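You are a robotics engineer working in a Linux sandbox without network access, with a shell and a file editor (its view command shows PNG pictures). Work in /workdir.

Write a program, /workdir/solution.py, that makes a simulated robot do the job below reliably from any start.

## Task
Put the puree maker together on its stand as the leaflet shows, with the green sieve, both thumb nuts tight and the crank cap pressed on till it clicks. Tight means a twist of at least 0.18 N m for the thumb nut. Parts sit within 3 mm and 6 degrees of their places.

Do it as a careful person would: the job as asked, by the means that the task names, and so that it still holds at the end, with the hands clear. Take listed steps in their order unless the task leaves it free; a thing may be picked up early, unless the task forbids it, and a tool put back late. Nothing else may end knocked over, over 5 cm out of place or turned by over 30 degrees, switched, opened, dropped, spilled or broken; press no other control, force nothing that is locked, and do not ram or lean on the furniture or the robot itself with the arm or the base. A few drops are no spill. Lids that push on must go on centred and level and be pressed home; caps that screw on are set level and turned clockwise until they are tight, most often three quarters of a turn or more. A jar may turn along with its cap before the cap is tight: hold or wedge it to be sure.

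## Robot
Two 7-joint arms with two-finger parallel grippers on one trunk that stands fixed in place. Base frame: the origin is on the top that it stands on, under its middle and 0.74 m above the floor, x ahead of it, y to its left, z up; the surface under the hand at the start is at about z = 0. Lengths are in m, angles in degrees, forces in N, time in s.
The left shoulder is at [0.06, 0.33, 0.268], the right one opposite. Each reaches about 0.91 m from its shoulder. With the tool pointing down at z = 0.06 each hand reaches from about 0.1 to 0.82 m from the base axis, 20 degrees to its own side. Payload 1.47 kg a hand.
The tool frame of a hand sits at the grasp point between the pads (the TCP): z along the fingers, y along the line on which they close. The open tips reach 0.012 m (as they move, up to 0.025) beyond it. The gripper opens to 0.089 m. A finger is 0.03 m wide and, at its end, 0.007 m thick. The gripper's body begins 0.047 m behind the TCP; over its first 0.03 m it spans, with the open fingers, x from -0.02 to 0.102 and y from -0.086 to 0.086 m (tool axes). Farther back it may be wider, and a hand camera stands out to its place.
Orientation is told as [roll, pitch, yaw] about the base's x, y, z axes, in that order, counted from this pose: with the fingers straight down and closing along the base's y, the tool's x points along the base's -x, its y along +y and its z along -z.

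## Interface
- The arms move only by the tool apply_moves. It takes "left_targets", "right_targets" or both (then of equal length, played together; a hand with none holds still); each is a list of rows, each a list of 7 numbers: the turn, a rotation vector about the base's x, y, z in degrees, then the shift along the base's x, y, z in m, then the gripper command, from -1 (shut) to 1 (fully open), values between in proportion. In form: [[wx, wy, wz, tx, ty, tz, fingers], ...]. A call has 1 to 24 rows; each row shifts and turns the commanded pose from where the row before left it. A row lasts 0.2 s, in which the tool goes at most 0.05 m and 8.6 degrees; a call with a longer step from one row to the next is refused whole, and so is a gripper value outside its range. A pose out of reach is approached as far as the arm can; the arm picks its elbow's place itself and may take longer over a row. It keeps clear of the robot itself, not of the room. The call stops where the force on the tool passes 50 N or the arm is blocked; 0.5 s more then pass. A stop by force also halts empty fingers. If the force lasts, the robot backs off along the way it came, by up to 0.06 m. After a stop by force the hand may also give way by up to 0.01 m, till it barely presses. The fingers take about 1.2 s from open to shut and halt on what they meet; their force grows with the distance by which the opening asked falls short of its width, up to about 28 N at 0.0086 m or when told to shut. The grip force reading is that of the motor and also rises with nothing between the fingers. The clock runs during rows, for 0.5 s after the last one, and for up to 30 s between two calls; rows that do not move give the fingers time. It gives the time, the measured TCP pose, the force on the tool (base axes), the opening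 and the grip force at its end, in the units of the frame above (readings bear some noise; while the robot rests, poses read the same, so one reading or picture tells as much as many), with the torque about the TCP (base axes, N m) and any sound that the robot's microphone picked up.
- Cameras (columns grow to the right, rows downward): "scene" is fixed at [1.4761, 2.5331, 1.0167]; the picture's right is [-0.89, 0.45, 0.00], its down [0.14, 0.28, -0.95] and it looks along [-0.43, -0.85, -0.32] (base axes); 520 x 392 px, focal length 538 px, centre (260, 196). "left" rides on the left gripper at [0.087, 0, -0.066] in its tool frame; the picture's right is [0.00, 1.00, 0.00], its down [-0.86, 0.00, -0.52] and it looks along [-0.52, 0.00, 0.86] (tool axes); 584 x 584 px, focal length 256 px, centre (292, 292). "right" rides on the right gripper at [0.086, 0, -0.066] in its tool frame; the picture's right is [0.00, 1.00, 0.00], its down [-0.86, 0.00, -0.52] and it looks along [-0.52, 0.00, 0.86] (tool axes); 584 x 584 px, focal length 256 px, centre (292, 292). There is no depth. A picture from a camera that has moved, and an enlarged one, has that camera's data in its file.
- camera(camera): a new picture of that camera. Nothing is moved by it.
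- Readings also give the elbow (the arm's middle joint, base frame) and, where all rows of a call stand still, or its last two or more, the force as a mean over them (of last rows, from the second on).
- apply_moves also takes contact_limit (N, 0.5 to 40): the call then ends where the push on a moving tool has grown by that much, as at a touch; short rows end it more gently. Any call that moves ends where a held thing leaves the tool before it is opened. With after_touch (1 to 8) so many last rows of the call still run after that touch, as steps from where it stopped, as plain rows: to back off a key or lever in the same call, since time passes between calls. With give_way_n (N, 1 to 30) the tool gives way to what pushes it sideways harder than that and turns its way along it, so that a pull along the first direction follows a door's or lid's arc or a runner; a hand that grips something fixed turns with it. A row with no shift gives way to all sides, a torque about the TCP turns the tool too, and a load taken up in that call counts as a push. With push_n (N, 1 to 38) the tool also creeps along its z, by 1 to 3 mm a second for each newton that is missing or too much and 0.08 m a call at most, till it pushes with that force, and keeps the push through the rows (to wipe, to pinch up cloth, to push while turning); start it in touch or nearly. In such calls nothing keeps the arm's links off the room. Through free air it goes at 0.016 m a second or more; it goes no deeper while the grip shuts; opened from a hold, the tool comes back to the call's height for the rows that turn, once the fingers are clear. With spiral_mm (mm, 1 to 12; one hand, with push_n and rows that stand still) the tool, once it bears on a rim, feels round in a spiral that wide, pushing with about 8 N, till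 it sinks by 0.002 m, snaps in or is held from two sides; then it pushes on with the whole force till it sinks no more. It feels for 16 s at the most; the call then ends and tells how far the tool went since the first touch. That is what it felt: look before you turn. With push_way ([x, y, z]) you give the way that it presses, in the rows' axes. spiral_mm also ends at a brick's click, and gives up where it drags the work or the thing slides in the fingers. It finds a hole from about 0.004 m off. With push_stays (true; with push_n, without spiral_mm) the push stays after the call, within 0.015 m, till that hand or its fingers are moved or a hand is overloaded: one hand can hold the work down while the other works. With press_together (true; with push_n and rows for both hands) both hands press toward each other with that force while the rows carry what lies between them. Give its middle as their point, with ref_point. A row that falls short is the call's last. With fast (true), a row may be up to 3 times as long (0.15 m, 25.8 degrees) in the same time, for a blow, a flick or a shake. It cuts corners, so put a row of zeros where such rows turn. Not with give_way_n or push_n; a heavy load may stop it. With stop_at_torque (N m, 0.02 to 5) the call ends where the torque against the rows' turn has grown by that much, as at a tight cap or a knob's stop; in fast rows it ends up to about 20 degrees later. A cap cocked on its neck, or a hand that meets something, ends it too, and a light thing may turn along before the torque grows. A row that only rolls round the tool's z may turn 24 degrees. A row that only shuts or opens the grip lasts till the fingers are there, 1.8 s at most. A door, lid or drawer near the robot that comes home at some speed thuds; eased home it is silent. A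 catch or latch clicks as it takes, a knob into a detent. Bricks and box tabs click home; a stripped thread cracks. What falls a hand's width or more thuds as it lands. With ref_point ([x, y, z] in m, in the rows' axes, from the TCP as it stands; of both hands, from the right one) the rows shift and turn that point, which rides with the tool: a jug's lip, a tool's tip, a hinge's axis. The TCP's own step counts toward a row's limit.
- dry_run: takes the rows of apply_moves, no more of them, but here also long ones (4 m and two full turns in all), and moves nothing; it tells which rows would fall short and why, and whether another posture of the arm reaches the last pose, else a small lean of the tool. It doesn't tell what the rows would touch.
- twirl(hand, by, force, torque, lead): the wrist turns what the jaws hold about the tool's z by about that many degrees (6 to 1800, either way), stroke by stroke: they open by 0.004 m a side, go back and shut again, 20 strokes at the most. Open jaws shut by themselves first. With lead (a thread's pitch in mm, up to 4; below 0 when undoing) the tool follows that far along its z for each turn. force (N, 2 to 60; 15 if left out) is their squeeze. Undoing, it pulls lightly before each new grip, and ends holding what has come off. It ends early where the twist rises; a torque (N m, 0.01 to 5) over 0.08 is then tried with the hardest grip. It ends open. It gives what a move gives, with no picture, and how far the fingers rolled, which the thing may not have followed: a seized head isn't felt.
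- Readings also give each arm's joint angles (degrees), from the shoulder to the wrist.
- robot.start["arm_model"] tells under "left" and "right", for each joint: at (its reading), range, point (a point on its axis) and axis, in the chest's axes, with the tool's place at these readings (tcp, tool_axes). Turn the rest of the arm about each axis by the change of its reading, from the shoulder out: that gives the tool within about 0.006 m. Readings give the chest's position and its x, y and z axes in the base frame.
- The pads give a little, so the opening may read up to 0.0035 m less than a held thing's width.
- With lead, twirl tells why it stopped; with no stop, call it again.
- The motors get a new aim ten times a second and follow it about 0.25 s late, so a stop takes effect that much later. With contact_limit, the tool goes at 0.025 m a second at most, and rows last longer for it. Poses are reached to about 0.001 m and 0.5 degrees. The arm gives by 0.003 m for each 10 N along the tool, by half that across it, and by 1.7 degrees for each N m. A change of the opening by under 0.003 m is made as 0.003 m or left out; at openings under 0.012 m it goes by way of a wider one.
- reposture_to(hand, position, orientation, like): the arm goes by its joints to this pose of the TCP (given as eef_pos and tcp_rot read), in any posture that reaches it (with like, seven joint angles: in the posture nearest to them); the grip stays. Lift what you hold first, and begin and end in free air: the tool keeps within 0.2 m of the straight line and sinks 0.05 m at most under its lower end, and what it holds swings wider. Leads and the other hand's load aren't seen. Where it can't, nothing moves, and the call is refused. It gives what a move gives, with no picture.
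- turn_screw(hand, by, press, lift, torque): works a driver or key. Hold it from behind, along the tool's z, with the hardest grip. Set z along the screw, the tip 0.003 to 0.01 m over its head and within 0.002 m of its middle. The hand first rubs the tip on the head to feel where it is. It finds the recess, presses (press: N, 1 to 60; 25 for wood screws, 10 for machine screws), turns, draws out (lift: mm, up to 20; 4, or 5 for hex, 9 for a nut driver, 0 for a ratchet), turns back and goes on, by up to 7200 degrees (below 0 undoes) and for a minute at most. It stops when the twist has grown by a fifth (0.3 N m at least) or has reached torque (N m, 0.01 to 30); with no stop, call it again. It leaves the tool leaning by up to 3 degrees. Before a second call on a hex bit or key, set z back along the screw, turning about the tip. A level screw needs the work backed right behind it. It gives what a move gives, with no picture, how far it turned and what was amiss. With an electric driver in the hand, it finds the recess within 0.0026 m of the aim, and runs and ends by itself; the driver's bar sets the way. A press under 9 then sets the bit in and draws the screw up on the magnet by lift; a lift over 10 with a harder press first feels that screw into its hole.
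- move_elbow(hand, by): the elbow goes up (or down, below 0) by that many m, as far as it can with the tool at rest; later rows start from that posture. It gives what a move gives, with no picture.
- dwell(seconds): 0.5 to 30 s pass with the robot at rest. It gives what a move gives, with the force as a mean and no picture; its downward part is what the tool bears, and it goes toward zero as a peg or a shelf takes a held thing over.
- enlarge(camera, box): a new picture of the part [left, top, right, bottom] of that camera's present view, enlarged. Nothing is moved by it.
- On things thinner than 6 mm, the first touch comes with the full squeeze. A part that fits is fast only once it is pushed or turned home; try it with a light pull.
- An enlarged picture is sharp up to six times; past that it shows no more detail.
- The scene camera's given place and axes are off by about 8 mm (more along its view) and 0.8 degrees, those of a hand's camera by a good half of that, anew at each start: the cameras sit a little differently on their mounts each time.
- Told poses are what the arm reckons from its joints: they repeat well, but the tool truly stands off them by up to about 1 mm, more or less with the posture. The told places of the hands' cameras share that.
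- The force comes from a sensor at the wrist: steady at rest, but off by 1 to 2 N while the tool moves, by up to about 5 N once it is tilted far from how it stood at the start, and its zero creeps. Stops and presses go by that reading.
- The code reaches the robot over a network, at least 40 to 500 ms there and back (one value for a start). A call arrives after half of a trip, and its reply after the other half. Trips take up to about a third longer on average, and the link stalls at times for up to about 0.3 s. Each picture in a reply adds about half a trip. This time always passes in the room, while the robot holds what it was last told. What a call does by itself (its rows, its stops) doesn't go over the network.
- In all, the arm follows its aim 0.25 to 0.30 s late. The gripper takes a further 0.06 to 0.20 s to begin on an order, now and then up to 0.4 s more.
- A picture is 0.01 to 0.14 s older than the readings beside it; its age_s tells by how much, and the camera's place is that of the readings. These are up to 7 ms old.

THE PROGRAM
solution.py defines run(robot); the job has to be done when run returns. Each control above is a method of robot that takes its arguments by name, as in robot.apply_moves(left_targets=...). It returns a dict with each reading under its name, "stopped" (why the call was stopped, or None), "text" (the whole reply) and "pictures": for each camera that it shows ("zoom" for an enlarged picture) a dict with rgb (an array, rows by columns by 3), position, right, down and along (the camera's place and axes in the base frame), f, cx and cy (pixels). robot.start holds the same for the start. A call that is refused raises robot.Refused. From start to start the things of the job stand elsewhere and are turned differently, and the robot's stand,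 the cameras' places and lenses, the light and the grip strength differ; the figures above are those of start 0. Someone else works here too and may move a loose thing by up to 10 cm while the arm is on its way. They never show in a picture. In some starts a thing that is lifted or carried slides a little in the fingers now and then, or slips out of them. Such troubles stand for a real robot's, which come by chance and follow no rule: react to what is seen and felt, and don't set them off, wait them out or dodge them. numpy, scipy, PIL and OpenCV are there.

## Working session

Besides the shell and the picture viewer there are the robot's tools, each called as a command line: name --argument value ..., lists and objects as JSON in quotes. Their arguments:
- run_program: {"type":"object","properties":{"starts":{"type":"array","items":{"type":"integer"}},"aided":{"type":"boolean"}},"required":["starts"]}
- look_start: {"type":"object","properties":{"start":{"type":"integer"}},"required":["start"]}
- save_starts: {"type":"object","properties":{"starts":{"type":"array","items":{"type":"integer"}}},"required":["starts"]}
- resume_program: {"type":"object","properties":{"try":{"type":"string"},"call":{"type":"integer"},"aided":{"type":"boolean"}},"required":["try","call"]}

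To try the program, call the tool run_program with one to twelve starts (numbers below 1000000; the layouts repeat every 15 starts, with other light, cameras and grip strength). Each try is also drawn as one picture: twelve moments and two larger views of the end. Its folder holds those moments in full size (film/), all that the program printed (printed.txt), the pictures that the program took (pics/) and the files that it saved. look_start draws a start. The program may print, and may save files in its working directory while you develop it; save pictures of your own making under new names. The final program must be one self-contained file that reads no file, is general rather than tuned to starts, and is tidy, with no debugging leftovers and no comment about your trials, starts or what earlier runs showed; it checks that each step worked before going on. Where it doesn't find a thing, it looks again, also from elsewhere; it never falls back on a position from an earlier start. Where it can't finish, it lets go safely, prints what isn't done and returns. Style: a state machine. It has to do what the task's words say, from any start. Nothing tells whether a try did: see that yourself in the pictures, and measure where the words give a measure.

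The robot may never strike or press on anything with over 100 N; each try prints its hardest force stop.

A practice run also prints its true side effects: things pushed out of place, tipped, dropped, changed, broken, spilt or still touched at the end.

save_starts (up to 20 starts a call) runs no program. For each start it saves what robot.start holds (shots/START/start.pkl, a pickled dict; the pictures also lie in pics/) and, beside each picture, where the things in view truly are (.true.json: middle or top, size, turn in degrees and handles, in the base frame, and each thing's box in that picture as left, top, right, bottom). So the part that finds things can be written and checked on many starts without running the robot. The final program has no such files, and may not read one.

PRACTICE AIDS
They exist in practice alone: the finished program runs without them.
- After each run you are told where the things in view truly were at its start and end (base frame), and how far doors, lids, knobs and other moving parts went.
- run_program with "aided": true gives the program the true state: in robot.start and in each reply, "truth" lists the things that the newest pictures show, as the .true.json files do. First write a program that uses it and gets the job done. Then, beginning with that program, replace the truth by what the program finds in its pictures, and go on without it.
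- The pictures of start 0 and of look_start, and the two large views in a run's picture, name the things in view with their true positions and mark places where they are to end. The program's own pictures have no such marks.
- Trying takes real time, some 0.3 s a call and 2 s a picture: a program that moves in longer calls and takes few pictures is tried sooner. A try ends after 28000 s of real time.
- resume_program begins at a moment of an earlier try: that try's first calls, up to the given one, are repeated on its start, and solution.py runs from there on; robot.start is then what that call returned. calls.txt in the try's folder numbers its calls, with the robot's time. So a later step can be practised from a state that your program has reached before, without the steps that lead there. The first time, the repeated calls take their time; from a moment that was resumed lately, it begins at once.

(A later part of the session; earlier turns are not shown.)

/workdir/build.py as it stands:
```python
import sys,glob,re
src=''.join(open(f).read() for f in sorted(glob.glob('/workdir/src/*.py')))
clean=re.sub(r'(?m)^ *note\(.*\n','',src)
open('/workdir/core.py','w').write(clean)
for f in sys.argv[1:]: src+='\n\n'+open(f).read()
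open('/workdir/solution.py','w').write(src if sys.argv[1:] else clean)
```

```bash
cd /workdir && python3 build.py && wc -l solution.py && sed -n 1,440p solution.py
```

```text
1933 solution.py
"""Assemble the puree maker on its stand, in the order of the leaflet.

The hand cameras find the parts by colour and shape and measure them by fitting outline models.
Each camera is calibrated on the stand before its hand is used.  A state machine (class Job)
fetches one part after the other, seats it by sight and feel, and checks it before going on.
Lengths are in metres, angles in radians unless a name says otherwise.
"""
from copy import copy
from dataclasses import dataclass, field, replace
from functools import cached_property, lru_cache
from itertools import chain, product

import cv2
import numpy as np
from scipy.spatial import Delaunay, cKDTree
from scipy.spatial.transform import Rotation

rad, deg = np.radians, np.degrees
UP = np.array([0.0, 0.0, 1.0])
TOOL_DOWN = np.diag([-1.0, 1.0, -1.0])


# ---------------------------------------------------------------- geometry

def norm(v):
    return np.sqrt(np.einsum("...i,...i", v, v))


def unit(v):
    return v / np.maximum(norm(v), 1e-12)[..., None]


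def wrap(angle, period=2 * np.pi):
    return (angle + period / 2) % period - period / 2


def turn(axis, angle):
    """Rotation matrices about coordinate axis 0, 1 or 2, for one angle or an array of them."""
    angle = np.asarray(angle, float)
    i, j = (axis + 1) % 3, (axis + 2) % 3
    m = np.zeros(angle.shape + (3, 3))
    m[..., axis, axis] = 1
    m[..., i, i] = m[..., j, j] = np.cos(angle)
    m[..., j, i] = np.sin(angle)
    m[..., i, j] = -m[..., j, i]
    return m


def rotvec(matrix):
    return Rotation.from_matrix(matrix).as_rotvec()


def rotmat(vector):
    return cv2.Rodrigues(np.asarray(vector, float))[0]


class Pose:
    """A rigid transform: position p and rotation R."""

    def __init__(self, p=(0, 0, 0), R=None):
        self.p = np.array(p, float)
        self.R = np.eye(3) if R is None else np.array(R, float)

    @staticmethod
    def level(x, y, z=0.0, yaw=0.0):
        return Pose((x, y, z), turn(2, yaw))

    def __matmul__(self, other):
        return Pose(self(other.p), self.R @ other.R)

    def __call__(self, points):
        return np.asarray(points) @ self.R.T + self.p

    def inverse(self):
        return Pose(-self.p @ self.R, self.R.T)

    def shifted(self, by):
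        return Pose(self.p + by, self.R)

    def at_height(self, z):
        return Pose((self.p[0], self.p[1], z), self.R)

    def toward(self, other, share):
        return Pose(self.p + share * (other.p - self.p), rotmat(share * rotvec(other.R @ self.R.T)) @ self.R)

    @property
    def yaw(self):
        return np.arctan2(self.R[1, 0] - self.R[0, 1], self.R[0, 0] + self.R[1, 1])

    @property
    def tilt(self):
        return np.arccos(np.clip(self.R[2, 2], -1, 1))

    @property
    def orientation(self):
        """Roll, pitch and yaw in degrees, as the robot tells them for its tool."""
        m = self.R @ TOOL_DOWN
        yaw = np.arctan2(m[1, 0], m[0, 0])
        m = turn(2, -yaw) @ m
        return deg([np.arctan2(-m[1, 2], m[1, 1]), np.arctan2(-m[2, 0], m[0, 0]), yaw])


def tool_at(position, yaw):
    """The tool pointing down, its camera looking in the direction yaw."""
    return Pose(position, turn(2, yaw) @ TOOL_DOWN)


# ---------------------------------------------------------------- kinematics

HAND_CORNERS = np.array([(0, 0.05, 0.025), (0, -0.05, 0.025), (0.103, 0, -0.053), (-0.056, 0, -0.078),
                         (0, 0.09, -0.04), (0, -0.09, -0.04)])


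class Arm:
    """Forward and closed-form inverse kinematics, with all joints counted about +z or +y."""

    def __init__(self, model, chest):
        points, axes = np.array(model["point"]), unit(np.array(model["axis"]))
        tcp, frame = np.array(model["tcp"]), np.array(model["tool_axes"]).T
        for i, reading in enumerate(rad(model["at"])):
            back = rotmat(-reading * axes[i])
            points[i + 1:] = (points[i + 1:] - points[i]) @ back.T + points[i]
            axes[i + 1:] = axes[i + 1:] @ back.T
            tcp, frame = back @ (tcp - points[i]) + points[i], back @ frame
        self.sign = np.sign(axes.sum(1))
        self.low, self.high = np.sort(rad(model["range"]) * self.sign[:, None]).T
        self.shoulder = points[0] + chest
        self.upper, self.fore, self.hand = (
            link * (1, 0, 1) for link in (points[3] - points[0], points[4] - points[3], tcp - points[4]))
        self.flange = np.round(frame)

    def forward(self, q):
        """Elbow, wrist and TCP positions and the tool's rotation."""
        q = np.asarray(q)
        m = turn(2, q[..., 0]) @ turn(1, q[..., 1]) @ turn(2, q[..., 2])
        elbow = self.shoulder + m @ self.upper
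        m = m @ turn(1, q[..., 3])
        wrist = elbow + m @ self.fore
        m = m @ turn(2, q[..., 4]) @ turn(1, q[..., 5])
        return elbow, wrist, wrist + m @ self.hand, m @ turn(2, q[..., 6]) @ self.flange

    def tool(self, q):
        return Pose(*self.forward(q)[2:])

    def lowest(self, q):
        """The height of the lowest point of wrist and hand, over all the given postures."""
        _, wrist, tcp, frame = self.forward(q)
        hand = tcp[..., 2, None] + frame[..., 2, :] @ HAND_CORNERS.T
        return min(hand.min(), wrist[..., 2].min() - 0.06)

    def limbs(self, q):
        """Spheres (x, y, z, radius) along the arm, from its foot to the gripper's body."""
        elbow, wrist, tcp, frame = self.forward(q)
        joints = [self.shoulder * (1, 1, 0), self.shoulder, elbow, wrist, tcp - 0.25 * frame[:, 2],
                  tcp - 0.11 * frame[:, 2]]
        return np.concatenate([np.c_[np.linspace(a, b, n), np.full(n, r)] for a, b, n, r in zip(
            joints, joints[1:], (7, 7, 8, 2, 4), (0.065, 0.065, 0.055, 0.05, 0.05))])

    def postures(self, pose):
        """The joint angles that reach a pose, sampled over the last joint's range."""
        q7 = rad(np.arange(-170, 171, 5.0))
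        m6 = pose.R @ self.flange.T @ turn(2, -q7)
        wrist, hinge = pose.p - self.shoulder - m6 @ self.hand, m6[..., 1]
        a, b = norm(self.upper), norm(self.fore)
        bend = (norm(wrist) ** 2 - a * a - b * b) / (2 * a * b)
        q4 = (np.arccos(bend.clip(-1, 1)) + np.arctan2(self.upper[0], self.upper[2])
              - np.arctan2(self.fore[0], self.fore[2]))
        elbow = turn(1, q4)
        line, forearm = unit(self.upper + elbow @ self.fore), elbow[..., 2]
        along = (line * forearm).sum(1)
        across = forearm - along[:, None] * line
        local = np.stack([line, unit(across), np.cross(line, unit(across))], -2)
        wrist = unit(wrist)
        lean = (wrist * hinge).sum(1)
        side = hinge - lean[:, None] * wrist
        swivel = -along * lean / np.maximum(norm(across) * norm(side), 1e-9)
        possible = (abs(bend) < 1) & (abs(swivel) < 1)
        rest = np.sqrt((1 - swivel ** 2).clip(0))[:, None] * np.cross(wrist, unit(side))
        found = []
        for branch in (1, -1):
            out = swivel[:, None] * unit(side) + branch * rest
            m3 = np.stack([wrist, out, np.cross(wrist, out)], -1) @ local
            n = np.swapaxes(m3 @ elbow, 1, 2) @ m6
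            q5, q6 = np.arctan2(-n[:, 0, 1], n[:, 1, 1]), np.arctan2(-n[:, 2, 0], n[:, 2, 2])
            for s in (1, -1):
                q = np.c_[np.arctan2(s * m3[:, 1, 2], s * m3[:, 0, 2]), s * np.arccos(m3[:, 2, 2].clip(-1, 1)),
                          np.arctan2(s * m3[:, 2, 1], -s * m3[:, 2, 0]), q4, q5, q6, q7]
                found.append(q[possible & ((q > self.low) & (q < self.high)).all(1)])
        return np.concatenate(found)

    def strain(self, q):
        """A cost that grows near the joints' ends, with a stretched arm and with the elbow's swivel."""
        room = np.minimum(q - self.low, self.high - q)
        near_end = (np.maximum(0, 1 - room / rad([25, 35, 25, 14, 12, 15, 35])) ** 2).sum(-1)
        stretched = np.maximum(0, 1 - (q[..., 3] - rad(22)) / rad(35)) ** 2
        swivel = np.sin(q[..., 4]) ** 2 + 0.3 * q[..., 2] ** 2
        return 4 * near_end + 4 * stretched + swivel


# ---------------------------------------------------------------- shapes

FAR, ALL, NEAR, FLANKS = -1, 0, 1, 2
# Colour weights under which a face is brighter than what lies around it.
YELLOW, GREEN, RED, WHITE = (0.5, 0.5, -1.2), (-1, 1, 0), (1, -1.2, 0), (0, 0, 1)
STEEL, BLACK, PALE, BRIGHT = (-0.3, 0, 1), (-0.5, -0.5, 0), (1, 0, 0), (0.6, 0.6, 0)


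def arc(radius, z, angles, x=0.0, y=0.0):
    return np.stack(np.broadcast_arrays(x + radius * np.cos(angles), y + radius * np.sin(angles), z), 1)


def disc(radius, z, x=0.0, y=0.0, sides=None):
    """A polygon whose sides touch the circle, the first of them facing +x."""
    sides = sides or 4 * int(np.clip(radius / 0.0012, 4, 18))
    return arc(radius / np.cos(np.pi / sides), z, (np.arange(sides) - 0.5) * 2 * np.pi / sides, x, y)


def hole(*args, **options):
    return disc(*args, **options)[::-1]


def slab(x0, x1, half_width, z, corner=0.0):
    quarter = np.linspace(0, np.pi / 2, 4 if corner else 1)
    w = half_width - corner
    centres = [(x1 - corner, w), (x0 + corner, w), (x0 + corner, -w), (x1 - corner, -w)]
    return np.concatenate([arc(corner, z, quarter + k * np.pi / 2, *c) for k, c in enumerate(centres)])


@dataclass
class Solid:
    """A convex prism under a counter-clockwise outline; a clockwise outline is a hole.

    Its top edge shows in the given tone on the side named by rim (or else its flanks), its lower edge if foot is set.
    With a taper its foot is so many times as wide as its top; it is nowhere thicker than `thick`.
    """
    top: np.ndarray
    low: float = 0.0
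    tone: tuple = None
    rim: int = FAR
    foot: bool = False
    taper: float = 1.0
    thick: float = 1.0

    @property
    def filled(self):
        return cv2.contourArea(self.top[:, :2].astype(np.float32), oriented=True) > 0

    def below(self, points):
        """The points of its foot that belong to points of its top."""
        middle = self.top.mean(0)
        return np.c_[(middle + self.taper * (points - middle))[:, :2], np.maximum(self.low, points[:, 2] - self.thick)]

    @cached_property
    def corners(self):
        return np.r_[self.top, self.below(self.top)]

    def border(self):
        """Points along the outline and the outward normals there."""
        sides = np.roll(self.top, -1, 0) - self.top
        spacing = np.clip(norm(sides).sum() / 40, 0.001, 0.006)
        counts = np.maximum(1, np.round(norm(sides) / spacing)).astype(int)
        shares = np.concatenate([(np.arange(n) + 0.5) / n for n in counts])
        sides = np.repeat(sides, counts, 0)
        return np.repeat(self.top, counts, 0) + shares[:, None] * sides, unit(np.cross(sides, UP))

    def skin(self):
        """Points all over its sides."""
        points = self.border()[0]
        feet = self.below(points)
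        return np.concatenate(np.linspace(points, feet, 1 + round(norm(points - feet).max() / 0.009)))

    def edges(self):
        """Rows for the edges that show: point seen from above and from below, the normals that meet, tone, side."""
        points, normals = self.border()
        feet, face = self.below(points), unit(np.cross(self.top, np.roll(self.top, -1, 0)).sum(0))
        faces = np.tile(face * np.sign(face[2]), (len(points), 1))
        lines = [(points, feet if self.rim == ALL else points, normals, faces, self.rim)]
        if self.foot:
            wall = points - feet
            lines.append((feet, feet, unit(normals - norm(wall[:, :2])[:, None] / wall[:, 2:] * UP), faces, NEAR))
        if self.rim == FLANKS:
            walls = unit(np.cross(np.roll(self.top, -1, 0) - self.top, UP))
            levels = np.linspace(self.top, self.below(self.top), 14)
            lines = [(level, level, walls, np.roll(walls, 1, 0), FAR) for level in levels]
        return np.concatenate([np.c_[(*line, np.tile((*self.tone, side), (len(line[0]), 1)))] for *line, side in lines])

    def covers(self, points):
        outline = (1000 * self.top[:, :2]).astype(np.float32)
        inside = [cv2.pointPolygonTest(outline, tuple(1000 * p[:2]), True) > -0.5 for p in points]
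        return np.array(inside) & (points[:, 2] > self.low - 0.001) & (points[:, 2] < self.top[:, 2].max() + 0.001)


@dataclass(eq=False)
class Rest:
    """A way of lying on the table: rolled about the thing's own axis, then tipped over about y (degrees)."""
    tip: float
    roll: float
    pose: Pose


class Shape:
    """The model of a thing, made of solids.

    It is searched for by its colour on a map of the given level and cell size.
    Its form repeats after so many degrees, 0 if it is round.  Fits start from each of its spins (degrees).
    Besides standing upright it can lie as given in `falls`, by tip and roll.
    Its twins are the turns after which it looks the same, among them a flip if its edges are those of a flat disc.
    The outlines in `lines` are further edges to fit, and no part of its bulk.
    """

    def __init__(self, colour, level, cell, repeat, *solids, spins=(0,), falls=(), lines=()):
        self.colour, self.level, self.cell, self.repeat = colour, level, cell, rad(repeat)
        self.spins = [Pose.level(0, 0, 0, spin) for spin in rad(spins)]
        self.solids = [solid for solid in solids if solid.filled]
        self.holes = [solid for solid in solids if not solid.filled]
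        self.cloud = np.concatenate([solid.border()[0] for solid in self.solids])
        self.corners = np.concatenate([solid.corners for solid in self.solids])
        self.skin = np.concatenate([solid.skin() for solid in self.solids])
        self.radius = norm(self.cloud[:, :2]).max()
        self.rests = [self.rest(*way) for way in ((0, 0), *falls)]
        self.edges = np.concatenate([self.bare_edges(solid) for solid in (*solids, *lines) if solid.tone])
        self.twins = [Pose.level(0, 0, 0, spin) for spin in rad(np.arange(0, 360, repeat or 22.5))]
        if (thickness := self.edges[:, 2].max()) < 0.004:
            self.twins += [twin @ Pose(thickness * UP, TOOL_DOWN) for twin in self.twins]

    def bare_edges(self, solid):
        """A solid's edges but for those within the other solids."""
        edges = solid.edges()
        for other in self.solids:
            if other is not solid and solid.filled and solid.rim != FLANKS:
                edges = edges[~other.covers(edges[:, :3])] if len(edges) else edges
        return edges

    def only(self, kept):
        """The same shape with only some of its edges."""
        part = copy(self)
        part.edges = self.edges[kept]
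        return part

    def outline(self, eye):
        """The points, normals, tangents and tones of its edges, and which show to an eye or eyes in its own frame."""
        points, under, normals, faces, tones, sides = np.split(self.edges, [3, 6, 9, 12, 15], 1)
        rays = unit(eye[..., None, :] - points)
        above = np.sign((rays * faces).sum(-1))
        shown = sides[:, 0] * above * (rays * normals).sum(-1) > -0.03
        return np.where(above[..., None] > 0, points, under), normals, np.cross(faces, normals), tones, shown

    def rest(self, tip, roll):
        R = turn(1, rad(tip)) @ turn(2, rad(roll))
        points = self.corners @ R.T
        return Rest(tip, roll, Pose(-points.min(0) - np.ptp(points, axis=0) * (0.5, 0.5, 0), R))

    def yaws(self, rest, cell):
        """The directions in which it has to be tried on a map of that cell size."""
        period = 2 * np.pi if rest.tip % 180 else self.repeat
        return np.linspace(0, period, int(period * self.radius / (2.5 * cell)) + 1, False)

    def template(self, pose, eye, cell):
        """A kernel that answers to the thing's outline on a bare surround, as an eye sees it on the map."""
        def cells(points):
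            rays = pose(points) - eye
            return (eye + rays * (self.level - eye[2]) / rays[:, 2:])[:, :2] / cell

        half = int(abs(cells(self.corners)).max()) + 6
        plan = np.zeros((2, 2 * half + 1, 2 * half + 1), np.uint8)
        mouths = [hole.top for hole in self.holes if (pose.inverse()(eye)[2] > 0) == (hole.top[0, 2] > 0)]
        for layer, outlines in zip(plan, ([solid.corners for solid in self.solids], mouths)):
            for outline in outlines:
                hull = cv2.convexHull(np.round(16 * (cells(outline) + half)).astype(np.int32))
                cv2.fillConvexPoly(layer, hull, 1, shift=4)
        inside = (cv2.distanceTransform(plan[0], cv2.DIST_L2, 3) > 1.2) & (plan[1] == 0)
        away = cv2.distanceTransform(1 - plan[0], cv2.DIST_L2, 3)
        around = (away > 0.5) & (away < 4.5)
        return (inside / inside.sum() - around / around.sum()).astype(np.float32) / 2


PLATE_TOP, POST, STUD_TIP = 0.012, 0.085, 0.1428
ENDS = (-POST, POST)
LOBES = np.linspace(0, 2 * np.pi, 48, False)
BLADE = Pose(0.002 * UP, turn(0, rad(21)))(
    np.r_[arc(0.038, 0.0, rad(np.linspace(0, 72, 7))), [(0.008, 0.008, 0), (0.008, 0, 0)]])

STAND = Shape(
    "mint", 0.012, 0.005, 180,
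    Solid(slab(-0.1148, 0.1148, 0.0648, 0.011, 0.025), 0, GREEN),
    Solid(disc(0.0422, 0.0176), 0.012, PALE), Solid(hole(0.038, 0.0176), 0.012, PALE),
    *(Solid(disc(0.0042, 0.0134, x, y), 0.012, (1, -1, 0), foot=True) for x in ENDS for y in (-0.042, 0.042)),
    *(Solid(disc(0.0074, 0.1117, x), 0.012, WHITE, NEAR) for x in ENDS),
    *(Solid(disc(0.004, STUD_TIP, x), 0.1117) for x in ENDS))
BOWL = Shape(
    "yellow", 0.045, 0.004, 0,
    Solid(disc(0.0497, 0.052), 0, YELLOW, foot=True, taper=0.724), Solid(hole(0.034, 0.003)),
    falls=[(180, 0)], lines=[Solid(hole(0.047, 0.052), 0, BRIGHT)])
HOPPER = Shape(
    "light", 0.05, 0.004, 180,
    Solid(disc(0.064, 0.05), 0, WHITE, foot=True, taper=0.698), Solid(hole(0.04, 0.003)),
    *(Solid(slab(x, x + 0.023, 0.011, 0.0497), 0.044, WHITE) for x in (-POST, POST - 0.023)),
    *(Solid(disc(0.013, 0.05, x), 0.044, WHITE, ALL) for x in ENDS),
    *(Solid(hole(0.0045, 0.05, x), 0.044, WHITE, ALL) for x in ENDS),
    spins=(0, -3, 3), falls=[(180, 0)],
    lines=[Solid(hole(0.0612, 0.05), 0, WHITE), Solid(hole(0.035, 0.0), 0, WHITE, NEAR)])
SIEVE, COARSE_SIEVE = (
    Shape(colour, 0.003, 0.004, 0, Solid(disc(0.0408, 0.0027), 0.0003, tone, foot=True),
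          Solid(disc(0.0065, 0.018)), falls=[(157, 0)])
    for colour, tone in (("green", GREEN), ("red", RED)))
PADDLE = Shape(
    "dark", 0.012, 0.0025, 120,
    *(Solid(BLADE @ turn(2, rad(k)).T, -0.001, BLACK, foot=True, thick=0.0025) for k in (0, 120, 240)),
    Solid(disc(0.012, 0.021)), Solid(disc(0.0055, 0.076), 0.021), Solid(disc(0.0027, 0.088), 0.076, STEEL, ALL),
    falls=[(111, 20)], lines=[Solid(disc(0.0054, 0.064, sides=12), 0.024, STEEL, FLANKS)])
BAR = Shape(
    "light", 0.007, 0.0025, 180,
    Solid(slab(-POST, POST, 0.0076, 0.0067), 0, STEEL, ALL),
    Solid(disc(0.0123, 0.0158), 0, STEEL, ALL), Solid(hole(0.0063, 0.0158), 0, STEEL, ALL),
    *(Solid(disc(0.0114, 0.0073, x), 0, STEEL, ALL) for x in ENDS),
    *(Solid(hole(0.0045, 0.0073, x), 0, STEEL, ALL) for x in ENDS), falls=[(175, 0)])
NUT = Shape(
    "dark", 0.012, 0.002, 45,
    Solid(arc(0.0137 + 0.0006 * np.cos(8 * LOBES), 0.0162, LOBES), 0.006, BLACK, foot=True), Solid(disc(0.008, 0.006)),
    spins=(0, -15, 15), falls=[(90, 0), (180, 0)])
CRANK = Shape(
    "red", 0.012, 0.0025, 360,
    Solid(disc(0.012, 0.012), 0, RED, foot=True), Solid(hole(0.0051, 0.012, sides=6), 0, PALE, ALL),
    Solid(slab(0, 0.06, 0.008, 0.0068), 0.0008, RED, foot=True),
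    Solid(disc(0.0098, 0.0375, 0.052), 0.007, RED), Solid(disc(0.005, 0.04, 0.052), 0.0375, taper=1.9),
    falls=[(90, 90), (90, -90), (154, 180)])
CAP = Shape(
    "light", 0.015, 0.002, 0,
    Solid(disc(0.0115, 0.0157), 0, STEEL, foot=True), Solid(disc(0.008, 0.019), 0.0157, taper=1.4),
    Solid(hole(0.005, 0.0)), falls=[(90, 0), (180, 0)])
CROCK = Shape("blue", 0.075, 0.005, 0, Solid(disc(0.073, 0.085), 0, STEEL))


# ---------------------------------------------------------------- seeing

WOOD = np.array([147.0, 110.0, 74.5], np.float32)
CUBE = np.array([(x, y, z) for x in (0, 1) for y in (0, 1) for z in (0, 1)])
BALL = np.concatenate([arc(np.cos(a), np.sin(a), rad(np.arange(0, 360, 30))) for a in rad([-60, -30, 0, 30, 60])])
NEARBY = 0.035
PLANAR, ASKEW = (0.01, 0.01, 1e-6, 1e-6, 1e-6, 0.3), (0.004, 0.004, 0.004, 0.1, 0.1, 0.1)
```

```bash
cd /workdir && sed -n 440,930p solution.py
```

```text
PLANAR, ASKEW = (0.01, 0.01, 1e-6, 1e-6, 1e-6, 0.3), (0.004, 0.004, 0.004, 0.1, 0.1, 0.1)
MAST = np.array([(0, 0, z, 0.045) for z in np.arange(0, 0.6, 0.04)])


def ramp(x, zero, one):
    return np.clip((x - zero) / (one - zero), 0, 1)


def tip_depth(width):
    """How far the fingertips reach beyond the TCP at an opening."""
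    return np.interp(width, [0, 0.011, 0.027, 0.045, 0.068, 0.089], [0.0247, 0.0253, 0.0252, 0.0238, 0.0197, 0.0124])


@lru_cache(maxsize=64)
def gripper_boxes(width):
    """The fingers and the body as boxes (lowest and highest corner) in the tool frame."""
    w, tip = width / 2, tip_depth(width)
    finger = np.array([[(-0.015, w, -0.05), (0.015, w + 0.007, tip)],
                       [(-0.015, w, -0.05), (0.015, w + 0.013, tip - 0.009)],
                       [(-0.017, w, -0.05), (0.017, w + 0.03, tip - 0.038)],
                       [(-0.02, w, -0.06), (0.02, w + 0.046, tip - 0.052)]])
    body = [[(-0.03, -0.052, -0.085), (0.03, 0.052, -0.047)]]
    return np.concatenate([finger, np.sort(finger * (1, -1, 1), 1), body])


def told_pose(picture):
    axes = np.c_[picture["right"], picture["down"], picture["along"]]
    return Pose(picture["position"], Rotation.from_matrix(axes).as_matrix())


class View:
    """One picture of a hand camera, with the spheres (x, y, z, radius) that the arms filled then."""

    def __init__(self, picture, hand, limbs):
        self.told = told_pose(picture)
        self.f, self.centre = picture["f"], np.array([picture["cx"], picture["cy"]]) - 0.5
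        self.raw = cv2.GaussianBlur(np.asarray(picture["rgb"], np.float32), (0, 0), 0.8)
        self.hand, self.tool, self.width, self.limbs = hand, hand.pose, hand.width, limbs

    @property
    def camera(self):
        return self.told @ self.hand.mount

    def pixels(self, local):
        return self.centre + self.f * local[..., :2] / np.maximum(local[..., 2:], 0.004)

    def project(self, points):
        return self.pixels(self.camera.inverse()(points))

    def sample(self, image, pixels):
        pixels = pixels.astype(np.float32)
        return cv2.remap(image, pixels[..., 0], pixels[..., 1], cv2.INTER_LINEAR)

    def cover(self, mask, points, margin=2):
        """Clear the mask where the convex hull of the points shows."""
        pixels = self.project(points).clip(-20000, 20000)
        hull = cv2.convexHull(np.round(pixels).astype(np.int32))
        cv2.fillConvexPoly(mask, hull, 0)
        cv2.polylines(mask, [hull], True, 0, 2 * margin)

    def open_part(self):
        """A mask of the pixels that the gripper does not hide."""
        mask = np.ones(self.raw.shape[:2], np.float32)
        for low, high in gripper_boxes(self.width):
            self.cover(mask, self.tool(low + CUBE * (high - low)), 4)
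        return mask

    def open_table(self):
        """A mask of the pixels that no part of the robot hides."""
        mask = self.open_part()
        mask[:2], mask[-2:], mask[:, :2], mask[:, -2:] = 0, 0, 0, 0
        for sphere in np.r_[self.limbs, MAST]:
            if self.camera.inverse()(sphere[:3])[2] > sphere[3] + 0.03:
                self.cover(mask, sphere[:3] + sphere[3] * BALL)
        return mask

    @cached_property
    def colours(self):
        """How much each pixel belongs to each class of colour."""
        rgb = self.raw * self.hand.gain
        log, light = np.log(rgb + 8), rgb.mean(2)
        a, b = log[..., 0] - log[..., 1], log[..., 2] - log[..., 1]
        found = {
            "yellow": ramp(b, -0.65, -0.9) * ramp(a, -0.2, -0.05),
            "red": ramp(a, 0.42, 0.6),
            "green": ramp(a, -0.1, -0.3) * ramp(b, -0.15, -0.23),
            "mint": ramp(a, -0.08, -0.14) * ramp(b, -0.25, -0.17) * ramp(b, 0.1, 0.02) * ramp(light, 45, 62),
            "blue": ramp(b - a, 0.2, 0.4) * ramp(b, 0.05, 0.12)}
        plain = 1 - np.max(list(found.values()), 0)
        warm = ramp(a - b, 0.2, 0.45)
        found["dark"] = plain * np.maximum((1 - warm) * ramp(light, 105, 80), ramp(light, 55, 40))
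        found["light"] = plain * (1 - warm) * ramp(light, 80, 105)
        found["wood"] = plain * warm * ramp(light, 40, 55)
        return found

    def edges(self, shape, local, reach, mask):
        """Search across the shape's visible edges, the shape standing at `local` in the camera frame.

        Gives the model points, the edge pixels, their normals, and where an edge was found.
        """
        model, normals, tangents, tones, shown = shape.outline(local.inverse().p)
        points, normals = local(model), normals @ local.R.T
        pixels = self.pixels(points)
        along = unit(self.pixels(local(model + 1e-4 * tangents)) - pixels)
        across = along[:, ::-1] * (1, -1)
        across *= np.sign(((self.pixels(points + 1e-4 * normals) - pixels) * across).sum(1))[:, None]
        span = np.clip(reach * self.f / np.median(points[:, 2]), 3, 60)
        steps = np.arange(-span - 1, span + 1.1, 0.5)
        usable = shown & (self.sample(mask, pixels[None])[0] > 0.99)
        lines = pixels[:, None] + across[:, None] * steps[:, None]
        colours = sum(self.sample(self.raw, lines + k * along[:, None]) for k in (-1.5, 0, 1.5)) / 3
        profile = (colours * self.hand.gain * tones[:, None]).sum(2)
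        clear = self.sample(mask, lines) > 0.99
        drop = (profile[:, :-4] - profile[:, 4:]) * clear[:, :-4] * clear[:, 4:]
        steps, rows = steps[2:-2], np.arange(len(points))
        best = np.argmax(drop * np.exp(-0.5 * (steps / span) ** 2), 1).clip(1, len(steps) - 2)
        a, b, c = (drop[rows, best + k] for k in (-1, 0, 1))
        offset = steps[best] + 0.5 * np.clip((c - a) / np.maximum(2 * (2 * b - a - c), 1e-6), -1, 1)
        strong = b > np.minimum(5, 1.5 + 0.05 * colours.mean((1, 2)))
        return model[usable], (pixels + across * offset[:, None])[usable], across[usable], strong[usable]


def fit(shape, views, place, spread, reaches, start=0):
    """Fit the parameters x of place(x, view), the shape's pose in that view's camera frame.

    They are expected round 0 with the given spread.  Gives them, and the share of the edges that agree.
    """
    x, spread = np.zeros(len(spread)) + start, np.array(spread)
    masks = [view.open_part() for view in views]
    for reach in reaches:
        found = [view.edges(shape, place(x, view), reach, mask) for view, mask in zip(views, masks)]
        strong = np.concatenate([edges[3] for edges in found])
        if strong.sum() < 10:
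            return x, 0.0
        scale = np.concatenate([np.full(len(edges[0]), place(x, view).p[2] / view.f)
                                for view, edges in zip(views, found)])

        def misses(x):
            return scale * np.concatenate([((view.pixels(place(x, view)(points)) - at) * normals).sum(1)
                                           for view, (points, at, normals, _) in zip(views, found)])

        noise = np.maximum(0.5 * scale, 0.0001)
        for _ in range(4):
            miss = misses(x)
            slope = np.stack([(misses(x + 1e-3 * step) - miss) / 1e-3 for step in np.diag(spread)], 1)
            weight = strong / noise ** 2 / (1 + (miss / np.maximum(noise, reach / 4)) ** 2) ** 2
            weight *= 30 * len(views) / strong.sum()
            x = x - spread * np.linalg.solve(slope.T * weight @ slope + np.eye(len(x)),
                                             slope.T * weight @ miss + x / spread)
    return x, np.mean(strong & (abs(misses(x)) < 3 * noise + 0.0001))


def nudge(x):
    """The pose given by a shift and a rotation vector."""
    return Pose(x[:3], rotmat(x[3:6]))


def locate(shape, views, guess, spread=PLANAR, reaches=(0.006, 0.003, 0.0015, 0.0007, 0.0005)):
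    """A shape's pose near a guess, and the share of its edges that agree."""
    spread = np.array(spread) * (1, 1, 1, 1, 1, 1 if shape.repeat else 1e-6)
    found = []
    for start in (guess @ spin for spin in shape.spins):
        x, quality = fit(shape, views, lambda x, view: view.camera.inverse() @ start @ nudge(x), spread, reaches)
        found.append((start @ nudge(x), quality))
    return max(found, key=lambda item: item[1])


def contrast(shape, views, masks, reach):
    """A function that rates many poses at once by how the shape stands out within `reach` of its edges.

    Poses that sink into the table lose; upright ones win a tie.
    """
    images = [cv2.GaussianBlur(np.dstack([view.raw * view.hand.gain, view.colours[shape.colour] * mask]), (0, 0),
                               reach * view.f / (2 * view.camera.p[2])) for view, mask in zip(views, masks)]

    def rate(p, R):
        total = 0
        for view, image, mask in zip(views, images, masks):
            origins, turned = view.camera.inverse()(p)[:, None], view.camera.R.T @ R
            points, normals, _, tones, shown = shape.outline(-(origins @ turned)[:, 0])
            points, normals = points @ np.swapaxes(turned, 1, 2) + origins, normals @ np.swapaxes(turned, 1, 2)
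            pixels = view.pixels(points)
            across = unit(view.pixels(points + 1e-4 * normals) - pixels) * reach * view.f / points[..., 2:]
            inner, outer = view.sample(image, pixels - across), view.sample(image, pixels + across)
            steps = np.clip(((inner - outer)[..., :3] * tones).sum(2) / 15, -0.3, 1)
            values = (steps + inner[..., 3] / 2 - outer[..., 3] / 4) * shown * view.sample(mask, pixels)
            total += values.sum(1) / shown.sum(1).clip(len(tones) / 3)
        lowest = (p[:, 2:] + R[:, 2] @ shape.corners[::4].T).min(1)
        return total / len(views) + 20 * np.minimum(0, lowest + 0.003) + 0.03 * R[:, 2, 2]

    return rate


def locate_askew(shape, views, masks, supports):
    """The pose of a shape that lies at any tilt just above one of the given points, or None.

    Many poses are drawn at random, and the best of them climb in ever smaller steps.
    """
    along = np.cumsum(norm(np.diff(shape.edges[:, :3], axis=0)).clip(0, 0.006))
    few = shape.only(np.searchsorted(along, np.linspace(0, along[-1], 80)))
    centre, random = shape.corners.mean(0), np.random.default_rng(0)
    levers = np.sqrt(2 * (shape.corners.var(0).sum() - shape.corners.var(0)))
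    rate = contrast(few, views, masks, 0.008)

    def draw(count):
        yaws, rolls = random.uniform(0, 2 * np.pi, (2, count))
        R = turn(2, yaws) @ turn(1, random.normal(0, 1.1, count)) @ turn(2, rolls)
        p = random.choice(supports, count) + random.normal(centre[2] * UP, 0.012, (count, 3)) - R @ centre
        return p, R, rate(p, R)

    p, R, scores = map(np.concatenate, zip(*(draw(1000) for _ in range(30 + len(supports) // 8))))
    for reach, count in ((0.008, 1500), (0.005, 600), (0.003, 250), (0.0015, 100)):
        best, rate = np.argsort(-scores)[:count], contrast(few, views, masks, reach)
        p, R, scores = p[best], R[best], rate(p[best], R[best])
        for _ in range(50):
            shift, spin = random.normal(0, reach * random.uniform(0.1, 1.2, (count, 1)), (2, count, 3))
            new_R = R @ Rotation.from_rotvec(spin / levers).as_matrix()
            new_p = p + shift + (R - new_R) @ centre
            better = (new_scores := rate(new_p, new_R)) > scores
            p[better], R[better], scores[better] = new_p[better], new_R[better], new_scores[better]
    fits = [locate(shape, views, Pose(p[i], R[i]), ASKEW) for i in np.argsort(-scores)[:24:3]]
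    scores = [quality + rate(pose.p[None], pose.R[None])[0] for pose, quality in fits]
    return fits[np.argmax(scores)][0] if max(scores) > (1.0 if len(views) > 2 else 1.1) else None


# ---------------------------------------------------------------- the table

def sheet(across, up):
    """Points in the plane of the leaflet, whose frame lies mid its lower edge with x to the back."""
    across, up = (grid.ravel() for grid in np.meshgrid(across, up))
    return np.c_[0.155 * up, 0.21 * across, 0.265 * up]


LEAFLET_HULL = np.r_[sheet([-1, 1], [0, 1]), slab(0, 0.2, 0.21, 0.0)]
LEAFLET_CLOUD = np.r_[sheet(np.linspace(-1, 1, 22), np.linspace(0, 1, 18)), Solid(slab(0, 0.2, 0.21, 0.01)).border()[0]]


def find_leaflet(views, stand):
    """The pose of the leaflet, which faces the stand, and how well it fits."""
    maps = [(view.colours["light"] - view.colours["wood"]) * view.open_table() for view in views]

    def best(candidates, inset):
        span = np.linspace(0.05, 0.95, 6)
        inner = np.r_[sheet([inset - 1, 1 - inset], span), sheet(2 * span - 1, [inset, 1 - inset])]
        outer = np.r_[sheet([-inset - 1, 1 + inset], span), sheet(2 * span - 1, [-inset, 1 + inset])]
        points = np.r_[inner, outer * (1, 1, 0) + np.maximum(outer[:, 2:], 0) * UP]
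        points = points @ np.swapaxes(turn(2, candidates[:, 2]), 1, 2) + candidates[:, None] * (1, 1, 0)
        seen = sum(view.sample(paper, view.project(points)) for view, paper in zip(views, maps))
        scores = (seen[:, :len(inner)] - seen[:, len(inner):]).mean(1)
        return candidates[scores.argmax()], scores.max()

    way, distance, skew = (grid.ravel() for grid in np.meshgrid(
        rad(np.arange(0, 360, 6)), np.arange(0.12, 0.5, 0.03), rad(np.arange(-48, 49, 8))))
    found, score = best(np.c_[stand.p[:2] + distance[:, None] * np.c_[np.cos(way), np.sin(way)], way + skew], 0.15)
    around = np.stack(np.meshgrid(*[np.arange(-3, 4)] * 3), -1).reshape(-1, 3)
    for step in (0.008, 0.003):
        found, _ = best(found + around * (step, step, 3 * step), 10 * step)
    return Pose.level(*found[:2], 0, found[2]), score


@dataclass(eq=False)
class Thing:
    """A thing, where it is, and how it lies there; its rest is None while that is in doubt."""
    name: str
    shape: Shape
    rest: Rest
    pose: Pose = None
    mounted: bool = False
    false_spots: list = field(default_factory=list)

    @property
    def hulls(self):
        return [self.pose(solid.corners) for solid in self.shape.solids]

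    @property
    def cloud(self):
        return self.pose(self.shape.corners if self.pose.tilt > 0.5 else self.shape.cloud)

    @property
    def skin(self):
        return self.pose(self.shape.skin)

    @property
    def askew(self):
        return self.rest not in (None, *self.shape.rests)

    @property
    def middle(self):
        return self.pose(self.rest.pose.inverse().p) if self.rest else self.cloud.mean(0)


class Scene:
    """What is known of the things on the table."""

    def __init__(self, feet):
        self.leaflet, self.feet = None, feet
        self.columns = np.concatenate([disc(radius, z, *foot, sides=40) for z in np.arange(0.02, 0.2, 0.03)
                                       for foot, radius in [((0, 0), 0.038)] + [(foot, 0.072) for foot in feet]])
        self.things = [Thing(name, shape, shape.rests[0]) for name, shape in (
            ("stand", STAND), ("crock", CROCK), ("hopper", HOPPER), ("bowl", BOWL), ("green sieve", SIEVE),
            ("red sieve", COARSE_SIEVE), ("bridge bar", BAR), ("paddle", PADDLE), ("crank", CRANK),
            ("first thumb nut", NUT), ("second thumb nut", NUT), ("crank cap", CAP))]
        self.stand = self.things[0]
        self.stand.mounted = True

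    def __getitem__(self, name):
        return next(thing for thing in self.things if thing.name == name)

    def floor(self, points):
        """The height of what is under points: the stand's plate or the table."""
        beyond = np.maximum(0, abs(self.stand.pose.inverse()(points)[..., :2]) - (0.09, 0.04))
        return PLATE_TOP * (norm(beyond) < 0.0255)

    def match(self, shape, rests, views, masks, middle, half, cell=None):
        """The best score, pose and rest of a shape lying within a square about a point.

        Only in a small square is it known from where the views see it, so that its sides count.
        """
        cell, middle, loose = cell or shape.cell, middle * (1, 1, 0), shape is not STAND
        steps = np.arange(-half - shape.radius - 0.03, half + shape.radius + 0.03, cell)
        grid = np.stack(np.broadcast_arrays(middle[0] + steps, middle[1] + steps[:, None], 0), -1)
        grid[..., 2] = self.floor(grid) if loose else 0
        maps = [view.colours[shape.colour] - view.colours["wood"] - loose * view.colours["mint"] for view in views]
        plans = np.array([view.sample(shown * mask, view.project(grid + shape.level * UP))
                          for view, shown, mask in zip(views, maps, masks)])
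        rows, columns = np.nonzero(plans.max(0) > 0.5)
        best = 0.0, Pose(), rests[0]
        if not len(rows):
            return best
        pad = int(shape.radius / cell) + 6
        part = np.s_[max(rows.min() - pad, 0):rows.max() + pad, max(columns.min() - pad, 0):columns.max() + pad]
        allowed = (abs(grid[part] - middle)[..., :2] <= half).all(2)
        eyes = [view.camera.p - middle if half <= NEARBY else 10 * UP for view in views]
        for rest in rests:
            for yaw in shape.yaws(rest, cell):
                pose = Pose.level(0, 0, 0, yaw) @ rest.pose
                scores = allowed * np.mean([
                    cv2.filter2D(plan[part], -1, shape.template(pose, eye, cell), borderType=cv2.BORDER_CONSTANT)
                    for plan, eye in zip(plans, eyes)], 0)
                if scores.max() > best[0]:
                    best = scores.max(), pose.shifted(grid[part].reshape(-1, 3)[scores.argmax()]), rest
        return best

    def search(self, thing, views, masks, middle=None, half=0.6, least=0.6):
        """Where a thing shows best in the views, or None; by default anywhere below the cameras."""
        shape, found = thing.shape, []
        rests = [thing.rest] if thing.rest else shape.rests
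        for view, mask in zip(views, masks):
            mask = mask.copy()
            for spot in thing.false_spots:
                view.cover(mask, spot)
            around = view.camera.p if middle is None else middle
            score, pose, rest = self.match(shape, rests, [view], [mask], around, half)
            if score > 0.45 and half > NEARBY:
                score, pose, rest = self.match(shape, rests, [view], [mask], pose(rest.pose.inverse().p), NEARBY)
            found.append((score, pose, rest, view))
        score, pose, rest, view = max(found, key=lambda item: item[0])
        if score < least:
            return None
        refined, quality = (pose, 0) if rest.tip else locate(shape, [view], pose)
        return refined if quality > 0.5 else pose

    def search_askew(self, thing, views, middle, half):
        """The pose of a thing about a point, whatever it leans or lies on, or None."""
        if thing.shape in (NUT, CAP):  # Their edges do not tell their tilt.
            return None
        masks = [view.open_table() for view in views]
        for (view, mask), hull in product(zip(views, masks), [self.leaflet(LEAFLET_HULL), *thing.false_spots]):
            view.cover(mask, hull)
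        table = np.stack(np.meshgrid(*[np.arange(-half, half, 0.01)] * 2, 0), -1).reshape(-1, 3) + middle * (1, 1, 0)
        points = np.unique(np.r_[table, self.obstacles(but=thing)].round(2), axis=0)
        return locate_askew(thing.shape, views, masks, points[abs(points - middle)[:, :2].max(1) < half])

    def settled(self, shape, pose):
        """The pose and rest of a shape found in some pose, put right if it lies in one of its usual ways."""
        for rest in shape.rests:
            ground = min((pose @ twin @ rest.pose.inverse() for twin in shape.twins), key=lambda ground: ground.tilt)
            floor = self.floor(ground.p)
            if ground.tilt < rad(12 if rest.tip else 6) and abs(ground.p[2] - floor) < 0.005:
                return Pose.level(*ground.p[:2], floor, ground.yaw) @ rest.pose, rest
        return pose, shape.rest(deg(pose.tilt), deg(np.arctan2(pose.R[2, 1], -pose.R[2, 0])))

    def identify(self, thing, views):
        """Tell from close views how a thing lies; False if it is not there."""
        shape = thing.shape
        if found := self.search_askew(thing, views, thing.middle, 0.05):
            pose, rest = self.settled(shape, found)
        else:
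            masks = [view.open_table() for view in views]
            score, pose, rest = self.match(shape, shape.rests, views, masks, thing.middle, 0.025, shape.cell / 2)
            if score < 0.55:
                return False
        refined, quality = (pose, 0) if rest.tip else locate(shape, views, pose)
        thing.pose, thing.rest = refined if quality > 0.4 else pose, rest
        return True

    def find_stand(self, views):
        """Find the stand and the leaflet, whose side of it is its back; False unless both show."""
        pose = self.search(self.stand, views, [view.open_table() for view in views])
        if pose is None:
            return False
        self.leaflet, score = find_leaflet(views, pose)
        self.stand.pose = pose @ Pose.level(0, 0, 0, np.pi * (pose.inverse()(self.leaflet.p)[1] < 0))
        return score > 2

    def calibrate(self, hand, views):
        """Fit a camera's mount, and the stand's pose as that arm sees it, to views from all round; False if bad."""
        stand, hand.mount = self.stand, Pose()
        seen = [self.search(stand, [view], [view.open_table()], stand.pose.p, 0.06) or stand.pose for view in views]
        middle = np.mean([pose.p for pose in seen], 0)
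        spin = np.median([wrap(pose.yaw - stand.pose.yaw, np.pi) for pose in seen])
        shift = np.mean([(middle - pose.p) @ view.told.R for pose, view in zip(seen, views)], 0)

        def standing(x):
            return Pose.level(*middle[:2] + x[6:8], 0, stand.pose.yaw + spin + x[8])

        x, quality = fit(STAND, views, lambda x, view: (view.told @ nudge(x)).inverse() @ standing(x),
                         [0.004] * 3 + [0.008] * 3 + [0.01, 0.01, 0.03],
                         (0.016, 0.012, 0.008, 0.004, 0.002, 0.001, 0.001), np.r_[shift, np.zeros(6)])
        if quality > 0.55:
            hand.mount, hand.stand, stand.pose = nudge(x), standing(x), standing(x)
        return quality > 0.55

    def update(self, views):
        """Find the things on the table: where they were, else close by, else anywhere; large ones first.

        Gives those that have turned up or moved.
        """
        masks, moved = [view.open_table() for view in views], []

        def cover(hulls):
            for (view, mask), hull in product(zip(views, masks), hulls):
                view.cover(mask, hull)

        def shows(thing):
            return max(view.sample(mask, view.project(thing.cloud[None])).mean() for view, mask in zip(views, masks))

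        cover([self.leaflet(LEAFLET_HULL)])
        fixed = [thing for thing in self.things if thing.mounted or thing.pose and thing.askew]
        cover([hull for thing in fixed for hull in thing.hulls if hull[:, 2].max() > PLATE_TOP])
        pending = [thing for thing in self.things if thing not in fixed]
        for half in (0.015, 0.13, None):
            for thing in [thing for thing in pending if (thing.pose is None) == (half is None)]:
                before, shape = thing.pose, thing.shape
                if before is None:
                    found = self.search(thing, views, masks)
                else:
                    found = self.search(thing, views, masks, thing.middle, half, 0.6 if shows(thing) > 0.9 else 0.8)
                if found is None:
                    continue
                if before and found.tilt < 0.5:
                    spin = wrap(found.yaw - before.yaw, shape.repeat) if shape.repeat else 0
                    found = Pose.level(*found.p, before.yaw + spin)
                if before is None or cKDTree(before(shape.cloud)).query(found(shape.cloud))[0].max() > 0.012:
                    moved.append(thing)
                thing.pose = found
                pending.remove(thing)
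                cover(thing.hulls)
        return moved

    def obstacles(self, but=None):
        """Points on all things but one."""
        skins = [thing.skin for thing in self.things if thing.pose and thing is not but]
        return np.concatenate(skins + [self.leaflet(LEAFLET_CLOUD), self.columns])

    def free_spots(self, thing, count):
        """Poses at the best few places on the table with room all round for a thing and the hand."""
        known = np.array([*self.feet, self.leaflet.p[:2], *(other.pose.p[:2] for other in self.things if other.pose)])
        spots = np.stack(np.meshgrid(np.arange(0, 0.7, 0.02), np.arange(-0.7, 0.7, 0.02)), -1).reshape(-1, 2)
        spots = spots[Delaunay(known).find_simplex(spots) >= 0]
        points = np.r_[self.obstacles(but=thing), self.stand.pose.at_height(0.07)(HOPPER.cloud)]
        room = np.min([cKDTree(points[points[:, 2] > z, :2]).query(spots)[0] - max(thing.shape.radius + 0.025, need)
                       for z, need in ((-1, 0.05), (0.06, 0.09))], 0)
        reach = np.min([abs(norm(spots - foot) - 0.38) for foot in self.feet], 0)
        merit = 4 * np.minimum(room, 0.03) - reach - 0.3 * norm(spots - self.stand.pose.p[:2])
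        chosen = []
        for spot in spots[np.argsort(-merit)][room[np.argsort(-merit)] > -0.015]:
            if len(chosen) < count and all(norm(spot - other) > 0.05 for other in chosen):
                chosen.append(spot)
        return [Pose.level(*spot, 0, yaw) for spot in chosen for yaw in rad(np.arange(0, 360, 45))]


# ---------------------------------------------------------------- the hands

FULL_OPENING = 0.089
CEILING = 0.305  # Nothing on the table stands nearly as high.
SIDES = {"left": 1, "right": -1}
# Parked, each hand is out at its side and the shoulder's housing points to the back.
PARKED = {"left": rad([-70, 0, 160, 85, 0, 95, 0]), "right": rad([-90, 0, 0, 85, 0, 95, 0])}
```

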